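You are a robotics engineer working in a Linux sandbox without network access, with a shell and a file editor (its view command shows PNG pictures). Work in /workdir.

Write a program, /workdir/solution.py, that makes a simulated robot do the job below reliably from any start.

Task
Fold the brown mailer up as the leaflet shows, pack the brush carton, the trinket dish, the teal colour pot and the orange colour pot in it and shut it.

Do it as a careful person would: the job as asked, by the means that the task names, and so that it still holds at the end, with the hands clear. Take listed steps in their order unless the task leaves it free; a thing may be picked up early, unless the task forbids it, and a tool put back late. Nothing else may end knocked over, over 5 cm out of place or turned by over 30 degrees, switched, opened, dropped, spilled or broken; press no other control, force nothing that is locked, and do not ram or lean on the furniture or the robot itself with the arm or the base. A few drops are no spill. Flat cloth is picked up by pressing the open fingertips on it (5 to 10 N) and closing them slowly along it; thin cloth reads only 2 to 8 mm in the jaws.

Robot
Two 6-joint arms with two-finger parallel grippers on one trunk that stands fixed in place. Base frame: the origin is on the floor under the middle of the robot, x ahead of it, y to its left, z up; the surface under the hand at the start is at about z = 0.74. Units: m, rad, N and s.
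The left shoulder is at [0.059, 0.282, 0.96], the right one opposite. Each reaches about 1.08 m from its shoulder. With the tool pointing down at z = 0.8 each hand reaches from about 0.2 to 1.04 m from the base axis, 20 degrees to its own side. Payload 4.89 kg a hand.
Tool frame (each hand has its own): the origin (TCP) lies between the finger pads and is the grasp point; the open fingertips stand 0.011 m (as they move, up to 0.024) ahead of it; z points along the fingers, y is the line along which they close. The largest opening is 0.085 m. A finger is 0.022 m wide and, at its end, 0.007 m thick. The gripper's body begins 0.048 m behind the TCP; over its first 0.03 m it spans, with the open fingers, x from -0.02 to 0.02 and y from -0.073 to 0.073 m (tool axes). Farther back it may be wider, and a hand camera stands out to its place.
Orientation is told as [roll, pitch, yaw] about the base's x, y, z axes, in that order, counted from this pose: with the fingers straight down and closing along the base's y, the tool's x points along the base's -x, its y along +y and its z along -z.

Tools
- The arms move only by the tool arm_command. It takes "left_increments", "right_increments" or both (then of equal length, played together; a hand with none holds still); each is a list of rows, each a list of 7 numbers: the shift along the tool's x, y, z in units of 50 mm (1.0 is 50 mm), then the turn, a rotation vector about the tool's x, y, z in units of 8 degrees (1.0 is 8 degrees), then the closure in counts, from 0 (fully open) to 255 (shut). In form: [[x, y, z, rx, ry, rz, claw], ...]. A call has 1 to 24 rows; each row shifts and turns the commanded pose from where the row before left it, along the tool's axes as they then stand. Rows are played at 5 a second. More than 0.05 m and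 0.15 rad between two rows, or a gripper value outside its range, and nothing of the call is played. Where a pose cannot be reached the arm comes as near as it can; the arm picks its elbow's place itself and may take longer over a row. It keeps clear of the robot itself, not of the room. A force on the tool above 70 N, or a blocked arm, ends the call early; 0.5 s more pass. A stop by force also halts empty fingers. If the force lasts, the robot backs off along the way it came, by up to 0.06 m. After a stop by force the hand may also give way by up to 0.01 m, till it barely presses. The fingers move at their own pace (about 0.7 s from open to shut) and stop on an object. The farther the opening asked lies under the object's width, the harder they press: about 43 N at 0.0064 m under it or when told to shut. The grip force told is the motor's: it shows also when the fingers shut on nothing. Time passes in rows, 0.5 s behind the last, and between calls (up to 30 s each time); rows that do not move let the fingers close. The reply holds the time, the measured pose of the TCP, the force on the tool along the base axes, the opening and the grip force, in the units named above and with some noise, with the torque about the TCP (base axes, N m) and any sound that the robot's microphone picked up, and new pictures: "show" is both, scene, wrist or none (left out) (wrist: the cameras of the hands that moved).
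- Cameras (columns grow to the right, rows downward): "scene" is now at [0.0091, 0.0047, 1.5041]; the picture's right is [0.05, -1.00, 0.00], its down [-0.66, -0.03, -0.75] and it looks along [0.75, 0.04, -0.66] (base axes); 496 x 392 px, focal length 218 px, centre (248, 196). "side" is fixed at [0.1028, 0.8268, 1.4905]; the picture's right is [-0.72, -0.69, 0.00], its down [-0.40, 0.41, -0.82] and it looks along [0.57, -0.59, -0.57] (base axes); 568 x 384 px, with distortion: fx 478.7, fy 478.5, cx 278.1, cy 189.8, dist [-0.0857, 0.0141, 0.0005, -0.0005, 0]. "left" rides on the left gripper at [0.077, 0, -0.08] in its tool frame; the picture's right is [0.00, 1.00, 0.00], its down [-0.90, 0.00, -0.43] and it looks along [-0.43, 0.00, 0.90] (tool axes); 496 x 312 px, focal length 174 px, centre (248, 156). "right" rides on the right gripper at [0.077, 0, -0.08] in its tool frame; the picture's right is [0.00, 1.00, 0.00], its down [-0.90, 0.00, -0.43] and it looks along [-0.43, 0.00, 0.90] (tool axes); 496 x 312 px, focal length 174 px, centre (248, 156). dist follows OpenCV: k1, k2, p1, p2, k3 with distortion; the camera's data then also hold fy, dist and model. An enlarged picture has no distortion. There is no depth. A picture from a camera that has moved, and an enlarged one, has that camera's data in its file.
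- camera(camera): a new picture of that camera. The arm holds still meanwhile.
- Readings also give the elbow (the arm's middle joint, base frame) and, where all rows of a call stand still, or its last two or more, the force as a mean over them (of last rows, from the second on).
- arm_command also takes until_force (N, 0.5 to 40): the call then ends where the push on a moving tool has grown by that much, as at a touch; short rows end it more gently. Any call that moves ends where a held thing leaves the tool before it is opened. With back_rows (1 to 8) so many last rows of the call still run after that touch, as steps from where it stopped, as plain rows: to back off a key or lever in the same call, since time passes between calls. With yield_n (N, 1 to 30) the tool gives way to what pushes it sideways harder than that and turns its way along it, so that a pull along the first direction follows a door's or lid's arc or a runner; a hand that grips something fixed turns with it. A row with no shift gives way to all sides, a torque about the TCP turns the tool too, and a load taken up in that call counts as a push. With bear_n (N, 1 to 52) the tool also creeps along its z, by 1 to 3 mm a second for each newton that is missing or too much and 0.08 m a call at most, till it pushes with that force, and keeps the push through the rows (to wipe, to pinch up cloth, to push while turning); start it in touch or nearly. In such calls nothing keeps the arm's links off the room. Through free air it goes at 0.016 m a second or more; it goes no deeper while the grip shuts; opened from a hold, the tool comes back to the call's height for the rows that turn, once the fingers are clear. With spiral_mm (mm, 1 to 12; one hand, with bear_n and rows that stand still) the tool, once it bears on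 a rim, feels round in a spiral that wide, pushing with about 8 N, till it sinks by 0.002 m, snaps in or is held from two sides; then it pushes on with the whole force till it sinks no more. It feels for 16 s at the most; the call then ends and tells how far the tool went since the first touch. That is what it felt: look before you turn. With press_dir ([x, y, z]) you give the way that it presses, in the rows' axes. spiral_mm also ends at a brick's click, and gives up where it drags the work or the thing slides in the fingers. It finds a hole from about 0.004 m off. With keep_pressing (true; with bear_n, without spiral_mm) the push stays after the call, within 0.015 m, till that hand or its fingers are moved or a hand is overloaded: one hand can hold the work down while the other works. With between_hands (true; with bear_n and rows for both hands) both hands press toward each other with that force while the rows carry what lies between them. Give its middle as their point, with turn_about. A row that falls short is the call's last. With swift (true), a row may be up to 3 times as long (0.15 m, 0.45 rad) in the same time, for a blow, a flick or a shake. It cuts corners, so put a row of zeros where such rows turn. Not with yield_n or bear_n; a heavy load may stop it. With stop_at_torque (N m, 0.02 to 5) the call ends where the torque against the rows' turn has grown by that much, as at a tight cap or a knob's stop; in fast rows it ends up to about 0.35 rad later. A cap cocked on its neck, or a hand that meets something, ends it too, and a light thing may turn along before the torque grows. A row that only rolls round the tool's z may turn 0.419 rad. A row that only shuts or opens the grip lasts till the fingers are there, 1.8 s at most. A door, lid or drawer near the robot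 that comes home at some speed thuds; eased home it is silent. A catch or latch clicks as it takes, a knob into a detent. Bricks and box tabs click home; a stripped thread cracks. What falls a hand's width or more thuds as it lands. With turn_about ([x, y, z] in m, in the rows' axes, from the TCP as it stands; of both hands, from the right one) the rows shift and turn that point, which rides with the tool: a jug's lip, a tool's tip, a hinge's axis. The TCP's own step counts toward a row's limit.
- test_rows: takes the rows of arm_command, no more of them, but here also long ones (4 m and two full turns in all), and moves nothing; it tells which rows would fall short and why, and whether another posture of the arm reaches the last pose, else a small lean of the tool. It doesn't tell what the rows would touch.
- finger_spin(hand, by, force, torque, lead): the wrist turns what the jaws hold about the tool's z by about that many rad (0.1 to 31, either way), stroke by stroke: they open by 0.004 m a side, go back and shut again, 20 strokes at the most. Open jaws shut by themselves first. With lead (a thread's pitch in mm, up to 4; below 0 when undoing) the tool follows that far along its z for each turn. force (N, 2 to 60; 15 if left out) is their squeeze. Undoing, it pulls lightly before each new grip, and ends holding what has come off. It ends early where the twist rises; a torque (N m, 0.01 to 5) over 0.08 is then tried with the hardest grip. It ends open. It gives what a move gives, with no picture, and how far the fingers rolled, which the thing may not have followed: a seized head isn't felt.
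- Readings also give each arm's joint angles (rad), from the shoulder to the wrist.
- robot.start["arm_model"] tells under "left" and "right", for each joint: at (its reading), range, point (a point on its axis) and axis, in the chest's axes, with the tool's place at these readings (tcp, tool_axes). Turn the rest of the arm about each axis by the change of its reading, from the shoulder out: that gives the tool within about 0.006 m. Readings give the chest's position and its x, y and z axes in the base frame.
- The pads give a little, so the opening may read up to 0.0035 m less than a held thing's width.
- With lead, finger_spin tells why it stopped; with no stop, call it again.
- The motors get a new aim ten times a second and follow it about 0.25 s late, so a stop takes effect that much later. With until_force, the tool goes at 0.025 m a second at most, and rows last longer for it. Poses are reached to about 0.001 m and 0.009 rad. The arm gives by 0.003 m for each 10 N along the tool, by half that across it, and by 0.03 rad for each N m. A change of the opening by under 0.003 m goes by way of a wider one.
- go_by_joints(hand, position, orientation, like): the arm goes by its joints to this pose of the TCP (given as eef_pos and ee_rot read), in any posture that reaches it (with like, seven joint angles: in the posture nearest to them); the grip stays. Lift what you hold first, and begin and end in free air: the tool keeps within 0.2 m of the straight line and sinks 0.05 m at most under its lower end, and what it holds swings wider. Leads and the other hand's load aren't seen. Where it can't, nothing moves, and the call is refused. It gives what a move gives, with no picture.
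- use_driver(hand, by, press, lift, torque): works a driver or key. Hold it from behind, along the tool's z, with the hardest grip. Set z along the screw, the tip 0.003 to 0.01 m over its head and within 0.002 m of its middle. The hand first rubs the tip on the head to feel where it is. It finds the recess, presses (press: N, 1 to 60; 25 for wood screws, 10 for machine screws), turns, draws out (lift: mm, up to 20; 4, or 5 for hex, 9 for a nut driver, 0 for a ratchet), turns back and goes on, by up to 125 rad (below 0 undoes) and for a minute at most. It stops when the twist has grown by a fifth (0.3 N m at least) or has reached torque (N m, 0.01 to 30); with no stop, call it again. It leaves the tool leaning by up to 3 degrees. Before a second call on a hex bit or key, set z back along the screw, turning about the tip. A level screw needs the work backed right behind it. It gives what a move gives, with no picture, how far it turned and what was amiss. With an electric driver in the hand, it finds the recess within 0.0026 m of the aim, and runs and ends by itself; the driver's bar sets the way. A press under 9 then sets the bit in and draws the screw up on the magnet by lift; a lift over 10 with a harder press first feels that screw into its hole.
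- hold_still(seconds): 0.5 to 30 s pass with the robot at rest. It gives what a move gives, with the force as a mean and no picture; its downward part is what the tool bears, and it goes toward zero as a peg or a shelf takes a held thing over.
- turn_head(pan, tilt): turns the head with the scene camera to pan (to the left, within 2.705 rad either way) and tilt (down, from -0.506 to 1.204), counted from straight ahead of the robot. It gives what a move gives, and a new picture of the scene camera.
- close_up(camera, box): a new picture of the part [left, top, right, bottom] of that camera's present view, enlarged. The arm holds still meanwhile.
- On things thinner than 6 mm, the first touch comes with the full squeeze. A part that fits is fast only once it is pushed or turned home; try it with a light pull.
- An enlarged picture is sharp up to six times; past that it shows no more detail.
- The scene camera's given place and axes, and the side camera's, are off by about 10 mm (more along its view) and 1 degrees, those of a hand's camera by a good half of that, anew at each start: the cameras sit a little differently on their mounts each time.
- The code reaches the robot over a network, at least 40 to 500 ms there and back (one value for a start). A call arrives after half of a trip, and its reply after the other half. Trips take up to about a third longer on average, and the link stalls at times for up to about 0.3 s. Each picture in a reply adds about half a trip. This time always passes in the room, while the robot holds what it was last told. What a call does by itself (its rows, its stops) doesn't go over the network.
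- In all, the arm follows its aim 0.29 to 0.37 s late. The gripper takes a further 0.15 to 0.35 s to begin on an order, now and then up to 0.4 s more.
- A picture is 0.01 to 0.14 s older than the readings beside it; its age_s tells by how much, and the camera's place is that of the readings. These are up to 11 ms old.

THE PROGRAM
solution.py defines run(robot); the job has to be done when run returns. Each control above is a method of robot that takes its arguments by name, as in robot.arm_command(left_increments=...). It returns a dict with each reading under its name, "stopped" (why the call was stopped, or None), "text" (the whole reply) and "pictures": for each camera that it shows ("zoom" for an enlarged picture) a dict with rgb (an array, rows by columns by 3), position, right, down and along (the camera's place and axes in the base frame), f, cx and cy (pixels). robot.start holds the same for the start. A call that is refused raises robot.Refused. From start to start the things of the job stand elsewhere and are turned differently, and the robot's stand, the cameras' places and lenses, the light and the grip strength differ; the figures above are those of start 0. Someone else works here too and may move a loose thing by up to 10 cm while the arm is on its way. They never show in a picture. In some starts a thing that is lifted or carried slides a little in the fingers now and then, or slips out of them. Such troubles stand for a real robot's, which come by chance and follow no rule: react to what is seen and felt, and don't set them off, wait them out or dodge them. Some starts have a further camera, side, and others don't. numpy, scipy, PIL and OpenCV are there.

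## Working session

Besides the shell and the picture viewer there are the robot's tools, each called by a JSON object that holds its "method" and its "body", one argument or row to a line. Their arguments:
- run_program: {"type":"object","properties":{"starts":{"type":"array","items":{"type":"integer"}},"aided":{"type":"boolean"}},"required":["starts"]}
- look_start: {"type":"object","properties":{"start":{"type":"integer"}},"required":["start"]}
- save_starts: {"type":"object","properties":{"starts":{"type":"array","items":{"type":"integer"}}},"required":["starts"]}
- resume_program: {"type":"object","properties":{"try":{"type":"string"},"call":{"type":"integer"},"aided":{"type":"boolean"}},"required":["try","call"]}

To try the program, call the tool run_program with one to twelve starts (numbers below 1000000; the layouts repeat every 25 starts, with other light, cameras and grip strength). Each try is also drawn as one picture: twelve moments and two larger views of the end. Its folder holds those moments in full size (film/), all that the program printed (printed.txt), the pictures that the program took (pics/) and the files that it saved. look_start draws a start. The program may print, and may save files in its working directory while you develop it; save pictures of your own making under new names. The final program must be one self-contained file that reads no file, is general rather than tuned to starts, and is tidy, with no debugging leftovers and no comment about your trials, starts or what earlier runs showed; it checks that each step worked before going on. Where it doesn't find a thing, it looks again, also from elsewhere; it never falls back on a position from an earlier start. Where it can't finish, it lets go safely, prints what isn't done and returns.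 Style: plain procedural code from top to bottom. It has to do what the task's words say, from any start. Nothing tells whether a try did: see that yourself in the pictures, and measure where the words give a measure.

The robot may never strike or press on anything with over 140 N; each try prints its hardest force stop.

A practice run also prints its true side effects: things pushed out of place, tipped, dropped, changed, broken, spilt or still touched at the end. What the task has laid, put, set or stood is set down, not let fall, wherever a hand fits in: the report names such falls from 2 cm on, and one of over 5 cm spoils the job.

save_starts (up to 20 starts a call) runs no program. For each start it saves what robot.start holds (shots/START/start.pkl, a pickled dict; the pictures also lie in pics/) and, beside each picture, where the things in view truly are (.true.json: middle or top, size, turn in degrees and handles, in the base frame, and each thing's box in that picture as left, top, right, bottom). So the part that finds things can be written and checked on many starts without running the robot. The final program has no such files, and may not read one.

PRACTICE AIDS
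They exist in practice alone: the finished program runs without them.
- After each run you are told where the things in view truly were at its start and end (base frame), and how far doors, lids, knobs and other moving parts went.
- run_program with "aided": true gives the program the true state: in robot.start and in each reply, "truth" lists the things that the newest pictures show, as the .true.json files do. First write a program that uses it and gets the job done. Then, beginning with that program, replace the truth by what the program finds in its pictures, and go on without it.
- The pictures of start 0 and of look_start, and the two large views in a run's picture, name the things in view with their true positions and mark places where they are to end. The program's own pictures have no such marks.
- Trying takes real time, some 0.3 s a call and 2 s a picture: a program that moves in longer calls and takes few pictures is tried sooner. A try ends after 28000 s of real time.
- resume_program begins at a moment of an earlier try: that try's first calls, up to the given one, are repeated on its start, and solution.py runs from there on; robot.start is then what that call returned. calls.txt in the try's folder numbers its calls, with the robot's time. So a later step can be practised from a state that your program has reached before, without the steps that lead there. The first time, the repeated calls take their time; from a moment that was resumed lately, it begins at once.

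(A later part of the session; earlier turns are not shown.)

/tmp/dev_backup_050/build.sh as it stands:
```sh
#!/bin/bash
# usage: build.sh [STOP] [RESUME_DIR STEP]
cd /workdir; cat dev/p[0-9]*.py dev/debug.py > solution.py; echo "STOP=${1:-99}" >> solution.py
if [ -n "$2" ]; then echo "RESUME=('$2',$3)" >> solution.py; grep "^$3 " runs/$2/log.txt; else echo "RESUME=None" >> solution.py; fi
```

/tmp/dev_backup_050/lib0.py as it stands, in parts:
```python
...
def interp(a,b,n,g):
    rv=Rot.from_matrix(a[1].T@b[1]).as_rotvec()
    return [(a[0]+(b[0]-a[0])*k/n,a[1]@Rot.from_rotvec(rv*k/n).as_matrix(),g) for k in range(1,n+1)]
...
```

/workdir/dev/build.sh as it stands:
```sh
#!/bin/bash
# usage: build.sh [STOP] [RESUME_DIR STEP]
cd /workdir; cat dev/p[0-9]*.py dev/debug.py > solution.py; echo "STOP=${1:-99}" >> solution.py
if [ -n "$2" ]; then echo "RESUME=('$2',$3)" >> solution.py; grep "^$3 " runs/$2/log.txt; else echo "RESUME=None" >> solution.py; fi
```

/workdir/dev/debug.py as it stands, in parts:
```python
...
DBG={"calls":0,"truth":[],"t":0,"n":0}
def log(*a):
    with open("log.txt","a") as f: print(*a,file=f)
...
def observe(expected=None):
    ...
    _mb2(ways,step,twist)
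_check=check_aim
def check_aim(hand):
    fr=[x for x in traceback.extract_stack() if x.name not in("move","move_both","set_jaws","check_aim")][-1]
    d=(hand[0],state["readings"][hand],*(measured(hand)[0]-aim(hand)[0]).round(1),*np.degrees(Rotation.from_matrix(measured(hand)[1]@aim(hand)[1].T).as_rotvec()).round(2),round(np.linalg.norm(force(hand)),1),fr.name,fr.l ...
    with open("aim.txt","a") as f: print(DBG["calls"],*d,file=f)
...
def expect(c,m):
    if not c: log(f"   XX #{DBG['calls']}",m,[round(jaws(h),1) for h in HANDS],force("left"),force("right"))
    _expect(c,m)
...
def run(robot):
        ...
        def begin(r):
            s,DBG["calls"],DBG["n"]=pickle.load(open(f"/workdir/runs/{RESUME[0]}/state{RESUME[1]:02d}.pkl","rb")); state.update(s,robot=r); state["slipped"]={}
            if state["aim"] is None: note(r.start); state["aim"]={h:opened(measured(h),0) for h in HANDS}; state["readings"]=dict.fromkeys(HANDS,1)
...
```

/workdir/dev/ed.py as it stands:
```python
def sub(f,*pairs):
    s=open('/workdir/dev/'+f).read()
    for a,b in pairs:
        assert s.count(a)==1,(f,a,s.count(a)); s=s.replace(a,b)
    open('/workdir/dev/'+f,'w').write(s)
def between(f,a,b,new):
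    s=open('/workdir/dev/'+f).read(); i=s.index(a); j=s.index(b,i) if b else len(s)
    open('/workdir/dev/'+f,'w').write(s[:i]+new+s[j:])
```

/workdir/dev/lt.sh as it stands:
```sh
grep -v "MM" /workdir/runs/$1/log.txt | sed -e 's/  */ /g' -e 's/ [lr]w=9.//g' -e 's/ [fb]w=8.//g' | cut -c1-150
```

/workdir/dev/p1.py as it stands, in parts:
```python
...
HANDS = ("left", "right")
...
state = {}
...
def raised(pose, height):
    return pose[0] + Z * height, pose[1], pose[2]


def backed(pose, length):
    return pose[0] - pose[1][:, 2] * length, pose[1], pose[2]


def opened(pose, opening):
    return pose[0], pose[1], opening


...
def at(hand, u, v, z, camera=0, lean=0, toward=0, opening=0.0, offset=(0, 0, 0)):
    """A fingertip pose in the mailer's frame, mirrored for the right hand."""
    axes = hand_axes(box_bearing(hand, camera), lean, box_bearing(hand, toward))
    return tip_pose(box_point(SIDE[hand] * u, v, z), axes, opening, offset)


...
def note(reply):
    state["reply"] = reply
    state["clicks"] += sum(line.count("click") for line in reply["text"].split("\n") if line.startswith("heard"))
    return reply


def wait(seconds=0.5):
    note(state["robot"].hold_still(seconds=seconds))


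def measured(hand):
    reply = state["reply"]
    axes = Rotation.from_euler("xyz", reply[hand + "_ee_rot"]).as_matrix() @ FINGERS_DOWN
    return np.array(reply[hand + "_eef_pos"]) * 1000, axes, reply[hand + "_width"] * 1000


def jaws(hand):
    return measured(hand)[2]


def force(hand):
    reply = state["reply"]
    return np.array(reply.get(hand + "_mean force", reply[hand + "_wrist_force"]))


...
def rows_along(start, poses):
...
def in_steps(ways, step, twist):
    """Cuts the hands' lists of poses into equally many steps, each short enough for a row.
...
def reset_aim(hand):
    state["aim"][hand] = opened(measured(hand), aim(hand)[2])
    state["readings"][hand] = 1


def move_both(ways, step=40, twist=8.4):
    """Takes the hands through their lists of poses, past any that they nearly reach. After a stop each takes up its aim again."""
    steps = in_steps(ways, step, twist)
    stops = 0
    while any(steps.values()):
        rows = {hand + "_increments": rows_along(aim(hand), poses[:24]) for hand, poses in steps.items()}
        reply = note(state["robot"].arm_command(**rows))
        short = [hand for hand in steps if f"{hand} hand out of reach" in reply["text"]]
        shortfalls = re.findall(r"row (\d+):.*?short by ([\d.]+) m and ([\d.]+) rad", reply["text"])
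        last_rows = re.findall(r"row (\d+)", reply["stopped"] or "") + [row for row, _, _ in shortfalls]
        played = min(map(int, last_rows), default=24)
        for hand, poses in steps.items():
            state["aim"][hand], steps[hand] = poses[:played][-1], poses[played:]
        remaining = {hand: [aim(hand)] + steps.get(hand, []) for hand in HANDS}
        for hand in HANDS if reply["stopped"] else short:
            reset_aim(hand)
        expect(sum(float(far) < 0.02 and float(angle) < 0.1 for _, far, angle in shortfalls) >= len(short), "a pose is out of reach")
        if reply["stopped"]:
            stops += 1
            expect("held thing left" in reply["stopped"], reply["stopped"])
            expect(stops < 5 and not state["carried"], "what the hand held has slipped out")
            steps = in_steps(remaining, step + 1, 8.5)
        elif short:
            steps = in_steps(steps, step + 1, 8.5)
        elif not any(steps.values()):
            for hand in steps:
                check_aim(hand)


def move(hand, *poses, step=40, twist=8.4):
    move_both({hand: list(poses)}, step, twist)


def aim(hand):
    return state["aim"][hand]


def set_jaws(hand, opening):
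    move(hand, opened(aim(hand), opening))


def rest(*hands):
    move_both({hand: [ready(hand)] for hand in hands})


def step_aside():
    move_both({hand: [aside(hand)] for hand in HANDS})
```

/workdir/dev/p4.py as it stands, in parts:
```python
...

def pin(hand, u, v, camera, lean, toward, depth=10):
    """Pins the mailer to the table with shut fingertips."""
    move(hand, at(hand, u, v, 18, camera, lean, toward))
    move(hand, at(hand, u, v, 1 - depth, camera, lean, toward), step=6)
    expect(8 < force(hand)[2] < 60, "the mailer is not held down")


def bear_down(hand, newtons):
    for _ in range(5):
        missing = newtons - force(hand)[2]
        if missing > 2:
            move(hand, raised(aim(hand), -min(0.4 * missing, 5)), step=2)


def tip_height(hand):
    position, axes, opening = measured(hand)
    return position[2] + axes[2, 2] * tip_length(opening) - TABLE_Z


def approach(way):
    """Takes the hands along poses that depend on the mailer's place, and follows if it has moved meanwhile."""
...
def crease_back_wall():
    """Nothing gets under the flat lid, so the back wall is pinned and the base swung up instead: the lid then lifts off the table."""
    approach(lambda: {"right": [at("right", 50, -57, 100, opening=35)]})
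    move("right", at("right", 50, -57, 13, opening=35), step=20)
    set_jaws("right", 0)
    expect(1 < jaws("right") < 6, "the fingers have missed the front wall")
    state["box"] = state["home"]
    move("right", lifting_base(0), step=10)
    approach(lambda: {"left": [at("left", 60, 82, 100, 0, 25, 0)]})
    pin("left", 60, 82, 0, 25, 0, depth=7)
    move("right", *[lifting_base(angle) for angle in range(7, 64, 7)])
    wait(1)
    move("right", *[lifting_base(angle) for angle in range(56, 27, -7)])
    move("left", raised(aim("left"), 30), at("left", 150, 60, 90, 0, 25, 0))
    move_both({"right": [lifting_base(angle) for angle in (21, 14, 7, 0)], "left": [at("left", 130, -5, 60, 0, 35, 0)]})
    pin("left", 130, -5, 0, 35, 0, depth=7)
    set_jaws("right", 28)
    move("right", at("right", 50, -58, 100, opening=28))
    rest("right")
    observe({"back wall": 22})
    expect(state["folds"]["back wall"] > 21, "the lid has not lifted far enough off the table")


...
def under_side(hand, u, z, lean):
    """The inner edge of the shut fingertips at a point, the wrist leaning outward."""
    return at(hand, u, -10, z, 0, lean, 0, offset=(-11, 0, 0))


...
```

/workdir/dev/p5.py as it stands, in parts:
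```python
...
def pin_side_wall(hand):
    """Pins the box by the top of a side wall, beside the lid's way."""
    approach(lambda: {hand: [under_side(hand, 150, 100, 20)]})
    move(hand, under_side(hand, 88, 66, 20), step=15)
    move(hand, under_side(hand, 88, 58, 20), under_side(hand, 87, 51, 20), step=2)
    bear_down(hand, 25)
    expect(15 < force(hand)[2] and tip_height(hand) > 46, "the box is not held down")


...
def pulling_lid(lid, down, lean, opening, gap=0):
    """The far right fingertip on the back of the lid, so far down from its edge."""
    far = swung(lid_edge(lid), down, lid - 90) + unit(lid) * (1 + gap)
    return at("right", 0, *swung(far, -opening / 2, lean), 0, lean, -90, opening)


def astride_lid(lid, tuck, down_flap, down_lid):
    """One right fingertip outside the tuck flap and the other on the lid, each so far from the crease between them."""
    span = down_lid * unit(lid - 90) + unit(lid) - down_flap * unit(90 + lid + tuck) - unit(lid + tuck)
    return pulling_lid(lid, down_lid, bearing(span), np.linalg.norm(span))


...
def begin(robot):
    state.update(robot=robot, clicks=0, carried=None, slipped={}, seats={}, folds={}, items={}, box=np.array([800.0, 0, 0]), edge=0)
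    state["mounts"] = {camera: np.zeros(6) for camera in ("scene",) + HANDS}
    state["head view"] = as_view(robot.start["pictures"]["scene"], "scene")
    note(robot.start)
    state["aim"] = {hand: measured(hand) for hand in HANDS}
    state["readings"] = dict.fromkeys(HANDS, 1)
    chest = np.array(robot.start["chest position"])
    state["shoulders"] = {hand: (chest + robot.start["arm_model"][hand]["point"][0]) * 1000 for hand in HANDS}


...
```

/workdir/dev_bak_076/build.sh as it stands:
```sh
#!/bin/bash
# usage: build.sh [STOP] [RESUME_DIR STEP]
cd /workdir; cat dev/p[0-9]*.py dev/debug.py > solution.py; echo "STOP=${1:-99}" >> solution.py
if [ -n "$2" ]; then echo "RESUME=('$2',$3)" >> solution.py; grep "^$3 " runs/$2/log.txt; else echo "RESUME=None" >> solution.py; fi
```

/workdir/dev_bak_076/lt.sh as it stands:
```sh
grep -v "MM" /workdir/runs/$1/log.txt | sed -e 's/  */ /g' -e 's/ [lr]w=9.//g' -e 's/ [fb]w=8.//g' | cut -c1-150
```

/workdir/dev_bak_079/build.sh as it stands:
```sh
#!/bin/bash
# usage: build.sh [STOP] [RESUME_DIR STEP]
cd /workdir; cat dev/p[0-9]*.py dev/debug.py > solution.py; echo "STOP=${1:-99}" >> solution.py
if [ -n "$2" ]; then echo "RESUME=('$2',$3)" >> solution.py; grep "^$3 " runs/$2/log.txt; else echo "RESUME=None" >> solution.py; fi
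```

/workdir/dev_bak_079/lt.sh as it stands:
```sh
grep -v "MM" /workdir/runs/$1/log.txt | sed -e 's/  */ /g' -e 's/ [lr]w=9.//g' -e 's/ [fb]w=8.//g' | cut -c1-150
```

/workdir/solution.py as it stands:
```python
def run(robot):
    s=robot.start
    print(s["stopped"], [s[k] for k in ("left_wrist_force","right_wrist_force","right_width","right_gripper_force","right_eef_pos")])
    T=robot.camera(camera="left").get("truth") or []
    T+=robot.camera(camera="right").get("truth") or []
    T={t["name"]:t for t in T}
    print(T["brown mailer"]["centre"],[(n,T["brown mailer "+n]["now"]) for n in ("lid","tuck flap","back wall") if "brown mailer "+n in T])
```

```bash
cd /workdir; rm -rf dev_bak_084; cp -r dev dev_bak_084; sh dev/build.sh 18 079_start119 17 2>/dev/null; cat >> solution.py <<'E'
def say(tag):
    r=state["reply"]; print(tag,"|",(r["stopped"] or "")[:40],"L",force("left"),measured("left")[0]-aim("left")[0],"R",force("right"),round(jaws("right"),1),r["time_s"])
def raw(hand,*poses,step=8):
    S=in_steps({hand:list(poses)},step,8.4)[hand]
    r=note(state["robot"].arm_command(**{hand+"_increments":rows_along(aim(hand),S)})); state["aim"][hand]=S[-1]
    if r["stopped"]: reset_aim(hand)
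    say("raw")
    if r["stopped"]: raw(hand,poses[-1])
def shut_lid():
    rest(*HANDS); observe({"lid": state["folds"]["lid"]}); hand="left"
    approach(lambda: {hand: [under_side(hand, 150, 100, 20)]})
    move(hand, under_side(hand, 88, 66, 20), step=15)
    move(hand, under_side(hand, 88, 57, 20), step=2); say("near")
    r=note(state["robot"].arm_command(left_increments=rows_along(aim(hand),[aim(hand)]*8),bear_n=25,keep_pressing=True,press_dir=[float(n) for n in aim(hand)[1].T@-Z])); say("bear"); print([l for l in r["text"].split("\n") if not l.startswith(("left_","right_","chest","head"))])
    lid = state["folds"]["lid"]
    start = pulling_lid(lid, 20, np.interp(lid, [10, 40], [0, -20]), 75, 12)
    above = raised(start, TABLE_Z + 240 - start[0][2]), at("right", 170, 0, 230, -45, opening=75)
    move("right", *above[::-1], raised(start, 50)); say("a")
    move("right", start, step=15)
    move("right", *[pulling_lid(angle, 20, np.interp(angle, [10, 40], [0, -20]), 72) for angle in np.linspace(min(lid, 40), 48, 7)], step=10)
    move("right", pulling_lid(48, 20, -20, 50), step=4); say("b")
    for stage in ((50, 78, 32, 28), (53, 96, 31, 40), (60, 100, 29, 39), (66, 100, 27, 38), (71, 98, 24, 36), (76, 96, 19, 34), (80, 94, 13, 32)):
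        raw("right", astride_lid(*stage))
    raw("right",opened(aim("right"),70))
    move("right", opened(at("right", 0, -50, 200), 70), above[1]); say("c")
    raw("left", backed(aim("left"), 60),step=30); wait(); say("d"); state["readings"]["left"]=0; check_aim("left")
    rest(*HANDS)
    state["folds"]["tuck flap"] = 92
    observe({"back wall": 90, "lid": 74})
JOB[17]=(shut_lid,)
E
```

```text
(no output)
```

{"method": "resume_program", "body": {
  "try": "079_start119",
  "call": 491,
  "aided": true
}}

```text
start 119: the program ran to its end; ended at 770 s after 31 calls; force stops 0; side effects: none; picture: runs/085_start119/film.png
truly, at the start (base frame, m): brown mailer middle [0.732, -0.045, 0.741], turned -90.0 degrees; brush carton middle [0.922, 0.244, 0.749], turned -87.0 degrees; brown mailer inside top [0.736, -0.045, 0.742], turned -90.0 degrees; trinket dish middle [0.779, 0.26, 0.75], turned 127.0 degrees; colour pot middle [0.883, -0.267, 0.75], turned 8.0 degrees; colour pot middle [0.692, -0.326, 0.75], turned -62.0 degrees; brown mailer left front ear middle [0.65, 0.068, 0.741], turned to -0.0 degrees (shut 90.0, open 0.0); brown mailer right front ear middle [0.651, -0.158, 0.741], turned to -0.0 degrees (shut 90.0, open 0.0); brown mailer left inner wall middle [0.731, 0.131, 0.741], turned to 0.0 degrees (shut 90.0, open 0.0); brown mailer right inner wall middle [0.733, -0.221, 0.741], turned to 0.0 degrees (shut 90.0, open 0.0); brown mailer left wall top middle [0.731, 0.102, 0.741], turned to 0.0 degrees (shut 90.0, open 0.0); brown mailer right wall top middle [0.733, -0.192, 0.741], turned to 0.0 degrees (shut 90.0, open 0.0); brown mailer right outer wall middle [0.733, -0.163, 0.741], turned to -0.0 degrees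 (shut 90.0, open 0.0); brown mailer left outer wall middle [0.732, 0.073, 0.741], turned to -0.0 degrees (shut 90.0, open 0.0); pouring collar middle [0.69, -0.45, 0.746], turned -90.0 degrees; brown mailer front wall middle [0.649, -0.045, 0.741], turned to 0.0 degrees (shut 90.0, open 0.0)
truly, at the end (base frame, m): brown mailer middle [0.662, 0.0, 0.741], turned -90.0 degrees; brush carton middle [0.696, 0.018, 0.751], turned -91.0 degrees; trinket dish middle [0.649, 0.019, 0.752], turned 126.0 degrees; colour pot middle [0.641, -0.049, 0.752], turned -64.0 degrees; brown mailer right wall top middle [0.661, -0.089, 0.795], turned to 87.2 degrees (shut 90.0, open 0.0); brown mailer left wall top middle [0.662, 0.089, 0.795], turned to 87.6 degrees (shut 90.0, open 0.0); brown mailer left lid wing middle [0.657, 0.081, 0.788], turned to 94.1 degrees (shut 90.0, open 0.0); brown mailer right lid wing middle [0.656, -0.08, 0.788], turned to 95.9 degrees (shut 90.0, open 0.0); brown mailer right outer wall middle [0.661, -0.091, 0.768], turned to 89.5 degrees (shut 90.0, open 0.0); brown mailer left outer wall middle [0.662, 0.091, 0.768], turned to 89.5 degrees (shut 90.0, open 0.0); brown mailer right front ear middle [0.628, -0.088, 0.768], turned to 89.5 degrees (shut 90.0, open 0.0); brown mailer left front ear middle [0.629, 0.089, 0.768], turned to 89.5 degrees (shut 90.0, open 0.0); brown mailer right inner wall middle [0.661, -0.086, 0.769], turned to 92.1 degrees (shut 90.0, open 0.0); brown mailer left inner wall middle [0.662, 0.086, 0.769], turned to 91.7 degrees (shut 90.0, open 0.0); brown mailer lid middle [0.663, 0.0, 0.807], turned to 76.1 degrees (shut 90.0, open 0.0); brown mailer tuck flap middle [0.607, 0.0, 0.795], turned to 98.1 degrees (shut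 90.0, open 0.0)
truly, parts that move: brown mailer left front ear turns from 90 (shut) to 0 (open) degrees: -0 at the start, -0 to 89.5 on the way, 89.5 at the end; brown mailer right front ear turns from 90 (shut) to 0 (open) degrees: -0 at the start, -0 to 89.5 on the way, 89.5 at the end; brown mailer left inner wall turns from 90 (shut) to 0 (open) degrees: 0 at the start, 0 to 91.7 on the way, 91.7 at the end; brown mailer right inner wall turns from 90 (shut) to 0 (open) degrees: 0 at the start, 0 to 92.1 on the way, 92.1 at the end; brown mailer left wall top turns from 90 (shut) to 0 (open) degrees: 0 at the start, 0 to 87.6 on the way, 87.6 at the end; brown mailer right wall top turns from 90 (shut) to 0 (open) degrees: 0 at the start, 0 to 87.2 on the way, 87.2 at the end; brown mailer right outer wall turns from 90 (shut) to 0 (open) degrees: -0 at the start, -0 to 89.5 on the way, 89.5 at the end; brown mailer left outer wall turns from 90 (shut) to 0 (open) degrees: -0 at the start, -0 to 89.7 on the way, 89.5 at the end
near |  L [ 1.   0.4 -0.4] [ 0.1 -0.3  0.4] R [ 0.1 -0.4  0.6] 0.0 735.8
bear |  L [-3.4 -0.1 20.9] [ 0.3  0.  -0.9] R [-0.1 -0.1  0.1] 0.0 738.1
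['time_s: 738.1', "left joints allow a turn about the tool's z of: [1.571, -4.363]"]
a |  L [-3.5  0.2 23. ] [ 0.5  0.1 -0.9] R [0.4 0.5 0.1] 75.7 741.8
b |  L [-2.8 -0.9 23.7] [ 0.8  0.2 -0.9] R [-0.2 -0.4  1.4] 49.7 747.7
raw |  L [-3.8  0.3 25.7] [ 1.1  0.1 -0.9] R [-0.8  0.8  2.2] 47.8 749.6
raw |  L [-3.2 -0.7 25.9] [ 1.2  0.1 -0.9] R [-1.2  0.4  1.1] 49.6 751.4
raw |  L [-3.9  0.4 24.7] [ 1.3  0.1 -0.9] R [-0.4 -2.7  1.6] 46.5 752.5
raw |  L [-2.9 -0.2 25.1] [ 1.3  0.2 -0.9] R [1.9 0.3 1.2] 44.4 753.6
raw |  L [-3.4 -0.4 25.2] [ 1.4  0.2 -0.9] R [ 1.2 -0.9  0.4] 42.3 755.1
raw |  L [-3.3  0.  24.8] [ 1.4  0.2 -0.9] R [1.  0.5 1.5] 38.9 756.6
raw | stopped in row 1 (right hand): the held  L [-2.9 -0.3 26. ] [ 1.5  0.2 -0.9] R [-2.1  0.   1.5] 34.7 757.9
raw |  L [-1.5 -0.1 25.8] [ 1.5  0.2 -0.9] R [-0.4  0.1  2.7] 35.4 759.4
raw |  L [-2.6  0.4 25.7] [ 1.6  0.2 -1. ] R [-0.   0.2  0.9] 70.2 761.0
c |  L [-2.4  0.6 25.9] [ 1.8  0.2 -1. ] R [ 1.4  0.6 -0.5] 75.5 763.7
raw |  L [-0.2  0.2  0.5] [ -0.7   0.4 -12.8] R [-0.6  0.3  1. ] 75.5 764.8
d |  L [-0.1 -0.   0.2] [ -0.8   0.2 -12.8] R [ 0.3 -0.1  0. ] 75.5 765.9
```

```bash
cd /workdir; sh dev/lt.sh 085_start119
```

```text
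17 shut_lid #494 t0
 o51 #498 shut_lid s0.90 [662. -0.1 -0.2] e[ 1. -0.1 -0.2] lid=2
 o52 #502 approach s0.89 [661.9 -0.2 -0.1] e[ 0.9 -0.3 -0.1]
 !! #516 raw:1789 stopped in row 1 (right hand): the held thing left the tool; the commanded pose is now the measured one
 o53 #525 shut_lid s0.88 [662.9 -0.1 -0.4] e[ 1.3 -0.1 -0.2] bw=92 lid=76
18 press_lid #525 t769
end 769.0
```

```bash
cd /workdir; grep -n "pin(\|bear_down\|depth" dev/p[0-9].py; python - <<'E'
import sys; sys.path.insert(0,'dev')
from ed import *
sub('p1.py',
('''    steps = in_steps(ways, step, twist)
    stops = 0
''','''    if state["pressing"] in ways:
        let_up(state["pressing"])
    free = [hand for hand in HANDS if hand != state["pressing"]]
    steps = in_steps(ways, step, twist)
    stops = 0
'''),
('''steps.get(hand, []) for hand in HANDS}
        for hand in HANDS if reply''','''steps.get(hand, []) for hand in free}
        for hand in free if reply'''),
('''def aim(hand):
    return state["aim"][hand]
''','''def aim(hand):
    return state["aim"][hand]


def hold_down(hand):
    """Presses straight down. The push lasts, also through stops of the other hand, until this hand is moved."""
    rows = {hand + "_increments": rows_along(aim(hand), [aim(hand)] * 8)}
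    note(state["robot"].arm_command(**rows, bear_n=26, press_dir=(aim(hand)[1].T @ -Z).tolist(), keep_pressing=True))
    state["pressing"] = hand
    expect(force(hand)[2] > 10 and not state["reply"]["stopped"], "the mailer is not held down")


def let_up(hand):
    """Ends a lasting push, under which the arm's aim has sunk by an unknown length."""
    state["pressing"] = None
    move(hand, raised(aim(hand), 35))
    reset_aim(hand)
'''))
sub('p4.py',
('''def pin(hand, u, v, camera, lean, toward, depth=10):''','''def pin(hand, u, v, camera, lean, toward):'''),
('''    move(hand, at(hand, u, v, 1 - depth, camera, lean, toward), step=6)
    expect(8 < force(hand)[2] < 60, "the mailer is not held down")
''','''    move(hand, at(hand, u, v, 5, camera, lean, toward), step=6)
    hold_down(hand)
'''),
('pin("left", 60, 82, 0, 25, 0, depth=7)','pin("left", 60, 82, 0, 25, 0)'),
('''(21, 14, 7, 0)], "left": [at("left", 130, -5, 60, 0, 35, 0)]})
    pin("left", 130, -5, 0, 35, 0, depth=7)''','''(21, 14, 7, 0)], "left": [at("left", 130, -5, 60, 0, 35, 0)]})
    pin("left", 130, -5, 0, 35, 0)'''),
('pin("left", 130, -5, 0, 35, 0, depth=7)','pin("left", 130, -5, 0, 35, 0)'))
sub('p5.py',
('''    move(hand, under_side(hand, 88, 58, 20), under_side(hand, 87, 51, 20), step=2)
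    bear_down(hand, 25)
    expect(15 < force(hand)[2] and tip_height(hand) > 46, "the box is not held down")
''','''    move(hand, under_side(hand, 88, 57, 20), step=2)
    hold_down(hand)
    expect(tip_height(hand) > 46, "the finger has missed the side wall")
'''),
('clicks=0, carried=None, slipped','clicks=0, carried=None, pressing=None, slipped'))
sub('debug.py',('state["slipped"]={}','state["slipped"]={}; state.setdefault("pressing",None)'),
('_check=check_aim','''_hold=hold_down
def hold_down(hand):
    try: _hold(hand)
    finally: log(f"   hold {hand[0]} #{DBG['calls']} f{force(hand)} h{tip_height(hand):.1f}")
_letup=let_up
def let_up(hand):
    f,z,p=force(hand),aim(hand)[0][2],measured(hand)[0]-aim(hand)[0]; _letup(hand); log(f"   up {hand[0]} f{f} d{p} sunk{z+35-aim(hand)[0][2]:.1f}")
_check=check_aim'''))
E
cat dev/p3.py
```

```text
dev/p3.py:222:    worked = [plane((x - 70, y - side), (x + depth, y + side + 1), 10, 0)[..., :2].reshape(-1, 2) for side, depth in ((250, 31), (200, 171))]
dev/p3.py:283:def is_home(depth=10, side=20, angle=6):
dev/p3.py:285:    return abs(error[0]) < depth and abs(error[1]) < side and abs(wrap(error[2])) < angle
dev/p4.py:5:def pin(hand, u, v, camera, lean, toward, depth=10):
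dev/p4.py:8:    move(hand, at(hand, u, v, 1 - depth, camera, lean, toward), step=6)
dev/p4.py:12:def bear_down(hand, newtons):
dev/p4.py:36:    pin(hand, 25, -2, -45, 15, -20)
dev/p4.py:39:def unpin(hand):
dev/p4.py:91:    pin("left", 15, 25, 0, 25, 20)
dev/p4.py:130:    pin("left", 60, 82, 0, 25, 0, depth=7)
dev/p4.py:136:    pin("left", 130, -5, 0, 35, 0, depth=7)
dev/p4.py:151:        pin("left", 130, -5, 0, 35, 0, depth=7)
dev/p4.py:193:    unpin(OTHER[hand])
dev/p4.py:244:    bear_down(hand, 30)
dev/p4.py:246:        bear_down(hand, 52)
dev/p4.py:283:            bear_down(hand, newtons)
dev/p4.py:303:    unpin(OTHER[hand])
dev/p5.py:62:    bear_down(hand, 25)


# ---------------------------------------------------------------- keeping track

def table_views():
    return [look_closely((540, y - 200, TABLE_Z), (1120, y + 200, TABLE_Z)) for y in (330, 0, -330)]


def mailer_views():
    corners = np.concatenate(panel_outlines(state["box"], state["folds"]))
    return [look_closely(corners.min(axis=0) - (25, 25, 0), corners.max(axis=0) + 25)] + [look(hand) for hand in HANDS]


def observe(expected=None):
    """Brings the model of the mailer up to date, measuring the panels whose expected angles are given. Gives how far it has moved."""
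    loose, last = list(expected or {}), state["box"]
    folds = {**state["folds"], **(expected or {})}
    fits = []
    for search in (False, True):
        state["box"], state["folds"] = last, dict(folds)
        if search:
            spot_mailer(table_views(), last[2] + np.arange(-60, 61, 4))
        views = mailer_views()
        if loose:
            fit_mailer(views, loose, (12, 6))
            swing_panels(views, loose)
        fits.append((fit_mailer(views, loose), state["box"], state["folds"]))
        if fits[0][0] > 0.6:
            break
    share, *found = max(fits, key=lambda fit: fit[0])
    state["box"], state["folds"] = found if share > 0.4 else (last, folds)
    expect(share > 0.4, "the mailer cannot be made out")
    return np.linalg.norm((*(state["box"] - last)[:2], 2 * wrap(state["box"][2] - last[2])))


def search_table():
    """Pictures of the table: from the head and then, for as long as more are asked for, from the hands."""
    step_aside()
    yield table_views()
    for hand, y in (("left", 0), ("left", 330), ("right", -330), ("right", 0)):
        move(hand, viewpoint(np.array([830, y, TABLE_Z]), 420, 180, 25, 180))
        wait()
        view = look(hand)
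        move(hand, aside(hand))
        yield [view]


def calibrate():
    """Finds the blank and, from its outline as seen from many sides, how the three cameras sit on their mounts."""
    step_aside()
    state["mounts"] = {camera: np.zeros(6) for camera in state["mounts"]}
    views = table_views()
    state["edge"] = table_edge(views)
    expect(spot_mailer(views, range(-180, 180, 5)) > 0.75
           or any(spot_mailer(others, range(-180, 180, 5)) > 0.75 for others in search_table()), "no flat mailer is in sight")
    fit_mailer(views, reaches=(20, 12, 6))
    for hand in HANDS:
        side = SIDE[hand]
        for length, camera, lean, toward in ((380, 180, 15, 180), (240, 180 + side * 55, 35, side * 110),
                                               (330, side * 90, 20, side * 130), (300, side * 35, 35, side * 160)):
            move(hand, viewpoint(box_point(0, 60), length, camera, lean, toward))
            wait()
            views.append(look(hand))
        move(hand, aside(hand))
    share = fit_mailer(views, reaches=(30, 20, 12, 6, 3, 2), calibrate=("scene",) + HANDS)
    expect(share > 0.5 and observe() < 5, "the pictures of the blank do not agree")
    state["edge"] = table_edge(views[:3])


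def survey(names):
    """Brings the items' places up to date. Gives the names of those that are not in sight."""
    missing = list(names)
    for views in search_table():
        places = {name: spot_item(name, views, (state["edge"], -560), (1090, 560)) for name in missing}
        state["items"].update({name: place for name, place in places.items() if place is not None})
        missing = [name for name, place in places.items() if place is None]
        if not missing:
            break
    return missing


# ---------------------------------------------------------------- picking and placing

def standing(height):
    """Where the mailer rises above a height."""
    points = mark_places(state["box"], state["folds"])[0]
    return points[points[:, 2] > TABLE_Z + height, :2]


def obstacles(name):
    others = [footprint(other, place) for other, place in state["items"].items() if other != name]
    return cKDTree(np.concatenate([state["clutter"], standing(15), *others]))


def finger_room(name, place, camera, others):
    """How far the open fingers stay from other things when they stand on either side of an item."""
    across = ITEMS[name]["size"][1] / 2 + 14
    corners = [place[:2] + along * unit(camera) + side * across * unit(camera + 90) for along in (-11, 0, 11) for side in (-1, 1)]
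    return others.query(corners)[0].min() - 4


def body_room(pose, flaps):
    """How far the gripper's body and its camera stay from the standing flaps."""
    parts = pose[0] + np.array([(0, -35, -60), (0, 35, -60), (0, 0, -130), (70, 0, -90)]) @ pose[1].T
    return np.linalg.norm(flaps[:, None] - parts[:, :2], axis=-1).min(initial=100) - 35


def lane(hand, pose):
    """A pose shifted outward, if need be, to where the hand passes the box and its wings."""
    return pose[0] + Y * SIDE[hand] * max(0, 255 - SIDE[hand] * (pose[0][1] - state["home"][1])), pose[1], pose[2]


def grip_pose(name, point, axes, up=Z):
    """The pose that holds an item which has the middle of its underside at a point."""
    return tip_pose(point + up * PACKING[name]["grip"], axes, ITEMS[name]["size"][1])


def choose_grip(name, place, for_packing):
    """The best pose to pick an item up in, or None. For packing the hand must lean as it will need to in the box."""
    hand, pitch = PACKING[name]["hand"], PACKING[name]["pitch"]
    point, others, flaps = np.append(place[:2], TABLE_Z), obstacles(name), standing(62)
    length, width, _ = ITEMS[name]["size"]
    options = []
    for camera in np.arange(60, 301, 15) if length == width else (place[2] + np.array([0, 180])) % 360:
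        axes = hand_axes(camera, pitch, camera) if for_packing else within_reach(hand, point + Z * 125, camera)
        pose = grip_pose(name, point, axes)
        room = min(finger_room(name, place, camera, others) + (0 if for_packing else 15), body_room(pose, flaps))
        if 35 < camera < 325 and room > 3 and spare_reach(hand, raised(pose, 110)) > 6:
            options.append((min(room, 15 if for_packing else 30) - 60 * abs(axes[2, 1]) - abs(camera - 180) / 30, pose))
    return max(options, key=lambda option: option[0], default=(0, None))[1]


def look_down(name, over):
    """An item's place as seen from just above it, or from elsewhere if glare hides it."""
    hand, last = PACKING[name]["hand"], state["items"][name]
    for shift in ((0, 0, 0), (0, 0, 60), (-70, 0, 60), (0, SIDE[hand] * 70, 60)):
        move(hand, (over[0] + shift, *over[1:]))
        place = spot_item(name, [look(hand)], last[:2] - 110, last[:2] + 110)
        if place is not None:
            if any(shift[:2]):
                move(hand, raised(over, 60))
            return place
    raise Trouble(f"the {name} is not where it was")


def pick(name, for_packing):
    """Picks an item up; close beside something low, it takes a higher grip. Gives the pose in which it was gripped."""
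    hand, width = PACKING[name]["hand"], ITEMS[name]["size"][1]
    narrowest = min(ITEMS[name]["size"]) if name in state["slipped"] else width
    for glance in range(6):
        last = state["items"][name]
        grip = choose_grip(name, last, for_packing)
        expect(grip is not None, f"the {name} cannot be gripped where it is")
        high = opened(raised(grip, 110), width + 20)
        if glance == 0:
            move(hand, lane(hand, high), high)
        place = state["items"][name] = look_down(name, raised(high, -60))
        twist = wrap(place[2] - last[2], 180)
        if distance(place, last) > 5 or abs(twist) > 6:
            continue

        tight = finger_room(name, place, bearing(grip[1][:, 0]), obstacles(name)) < 0
        grip = grip_pose(name, np.append(place[:2], TABLE_Z + 4 * tight), turn(Z, twist) @ grip[1])
        grip = opened(grip, width + (9 if tight else 20))
        move(hand, raised(grip, 22), grip, step=12)
        if force(hand)[2] < 6:
            set_jaws(hand, narrowest - 8)
            if narrowest - 4.5 < jaws(hand) < width + 4.5:
                state["carried"] = name, aim(hand)
                return aim(hand)
            set_jaws(hand, grip[2])
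        move(hand, raised(grip, 50))
    raise Trouble(f"the fingers keep missing the {name}")


def carry(hand, *poses):
    """Takes what the hand holds low over the table, round the box, to the first pose and on through the others."""
    poses = [opened(pose, aim(hand)[2]) for pose in poses]
    lifted = raised(aim(hand), 35)
    move(hand, lifted, lane(hand, lifted), *poses, step=25)


def put_down(name, pose):
    hand = PACKING[name]["hand"]
    pose = opened(pose, aim(hand)[2])
    move(hand, raised(pose, 12), step=20)
    move(hand, pose, step=4)
    expect(jaws(hand) > pose[2] + 2, f"the {name} has slipped out")
    state["carried"] = None
    set_jaws(hand, jaws(hand) + 9)
    move(hand, raised(aim(hand), 25), step=15)


# ---------------------------------------------------------------- making room

def take_stock():
    """Finds the things on the table and the box's home: at the near edge, its lid away from the robot, clear of the clutter."""
    missing = survey(ITEMS)
    expect(not missing, "not in sight: " + ", ".join(missing))
    observe()
    state["clutter"] = clutter(table_views())
    x = state["edge"] + 62
    beside = state["clutter"][state["clutter"][:, 0] < x + 290, 1]
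    y = max(range(-40, 41, 10), key=lambda y: abs(beside - y).min(initial=380) - abs(y) / 2)
    state["home"] = np.array([x, y, 0.0])


def course():
    """The places that the blank passes on its way home: straight to where there is room to turn, then round."""
    x, y, _ = state["home"]
    heading = wrap(state["box"][2])
    turning = [(x + np.interp(abs(angle), [0, 45, 76, 92], [50, 60, 60, 78]), np.interp(abs(angle), [20, 70], [y, 0]), angle)
               for angle in np.linspace(heading, 0, 2 + int(abs(heading) / 3))]
    middles = np.concatenate([np.linspace((*box_point(0, 50)[:2], heading), turning[0], 8), turning[1:]])
    return [np.append(middle[:2] - 50 * unit(middle[2]), middle[2]) for middle in middles]


def needed_ground():
    """Points that the blank sweeps over on its way home, or that the hands need for folding it there."""
    x, y, _ = state["home"]
    swept = [mark_places(box, state["folds"])[0][:, :2] for box in course()]
    worked = [plane((x - 70, y - side), (x + depth, y + side + 1), 10, 0)[..., :2].reshape(-1, 2) for side, depth in ((250, 31), (200, 171))]
    return cKDTree(np.concatenate(swept + worked))


def free_places(name):
    """The places from which an item can be packed later, the roomy ones first and of those the nearest."""
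    here, others, ground = state["items"][name], obstacles(name), needed_ground()
    xs = np.arange(state["edge"] + ITEMS[name]["size"][0] / 2 + 20, 980, 10)
    places = [np.array([x, SIDE[PACKING[name]["hand"]] * y, 0]) for x in xs for y in range(180, 480, 10)]
    for margin in (32, 24):
        for place in sorted(places, key=lambda place: distance(place, here)):
            outline = footprint(name, place)
            if (ground.query(outline)[0].min() > margin and others.query(outline)[0].min() > margin
                    and finger_room(name, place, 180, others) > 8 and choose_grip(name, place + (12, 0, 0), True) is not None):
                yield place


def park(name):
    """Moves an item to a free place; a long one is laid straight."""
    hand, (length, width, _) = PACKING[name]["hand"], ITEMS[name]["size"]
    grip = pick(name, False)
    spin = turn(Z, -lean_and_yaw(grip[1])[2] if length > width else 0)
    offset = spin @ (grip[0] - np.append(state["items"][name][:2], 0))
    downs = ((np.append(place[:2], 1) + offset, spin @ grip[1], grip[2]) for place in free_places(name))
    down = next((pose for pose in downs if spare_reach(hand, raised(pose, 115)) > 10), None)
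    expect(down is not None, f"there is no free place for the {name}")
    carry(hand, lane(hand, raised(down, 35)), raised(down, 35))
    put_down(name, down)
    move(hand, raised(aim(hand), 90))


def clear_away(name):
    """Parks an item. A long one, which can be gripped only one way, is first rid of a close neighbour."""
    outline = cKDTree(footprint(name, state["items"][name]))
    close = [other for other, place in state["items"].items()
             if other != name and outline.query(footprint(other, place))[0].min() < 20 and choose_grip(other, place, False) is not None]
    park(min([name] + close, key=lambda item: ITEMS[item]["size"][0] - ITEMS[item]["size"][1]))


def make_room():
    """Parks the items that are in the way or cannot be packed from where they lie."""
    for _ in range(8):
        survey(state["items"])
        observe()
        ground = needed_ground()
        awkward = [name for name, place in state["items"].items()
                   if ground.query(footprint(name, place))[0].min() < 16 or choose_grip(name, place, True) is None]
        if not awkward:
            return
        clear_away(awkward[0])
    raise Trouble("the table cannot be cleared")


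def in_notch(hand, box, crossed, height):
    """A fingertip in the notch between a back ear and a wing. It is never aimed below the table top beyond its edge."""
    point = box[:2] + 120 * unit(box[2]) + 122 * unit(box[2] + SIDE[hand] * (-90 if crossed else 90))
    point = np.append(point, TABLE_Z + max(height, np.interp(point[0] - state["edge"], [-5, 10], [1, -3])))
    axes = within_reach(hand, point, box[2] + (0 if crossed else 180))
    return tip_pose(point + Z * tip_extent(axes, Z), axes)


def is_home(depth=10, side=20, angle=6):
    error = state["box"] - state["home"]
    return abs(error[0]) < depth and abs(error[1]) < side and abs(wrap(error[2])) < angle


def bring_home():
    """Steers the flat blank over the table with a fingertip in each of its notches; half way round, the hands change over."""
    def steer(boxes, height, step=40, outward=0):
        move_both({hand: [in_notch(hand, box + Y * SIDE[hand] * outward, crossed, height) for box in boxes] for hand in HANDS}, step)

    hops = (80, 130), (45, 30), (30, 0)
    for _ in range(7):
        if is_home():
            return
        crossed = abs(wrap(state["box"][2])) > 86
        for height, outward in hops:
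            steer([state["box"]], height, outward=outward)
        boxes = [state["box"]]
        if observe() < 5:
            boxes = [box for box in course() if abs(box[2]) > 76 or not crossed]
            steer(boxes[:1], 10, step=10)
            steer(boxes[:1], -3, step=3)
            steer(boxes, -3, step=10)
            state["box"] = boxes[-1]
        for height, outward in hops[::-1]:
            steer(boxes[-1:], height, outward=outward)
        observe()
    raise Trouble("the blank does not follow the fingers")
```

```bash
cd /workdir; sh dev/build.sh; python -c "import ast;ast.parse(open('solution.py').read())"
```

```text
(no output)
```

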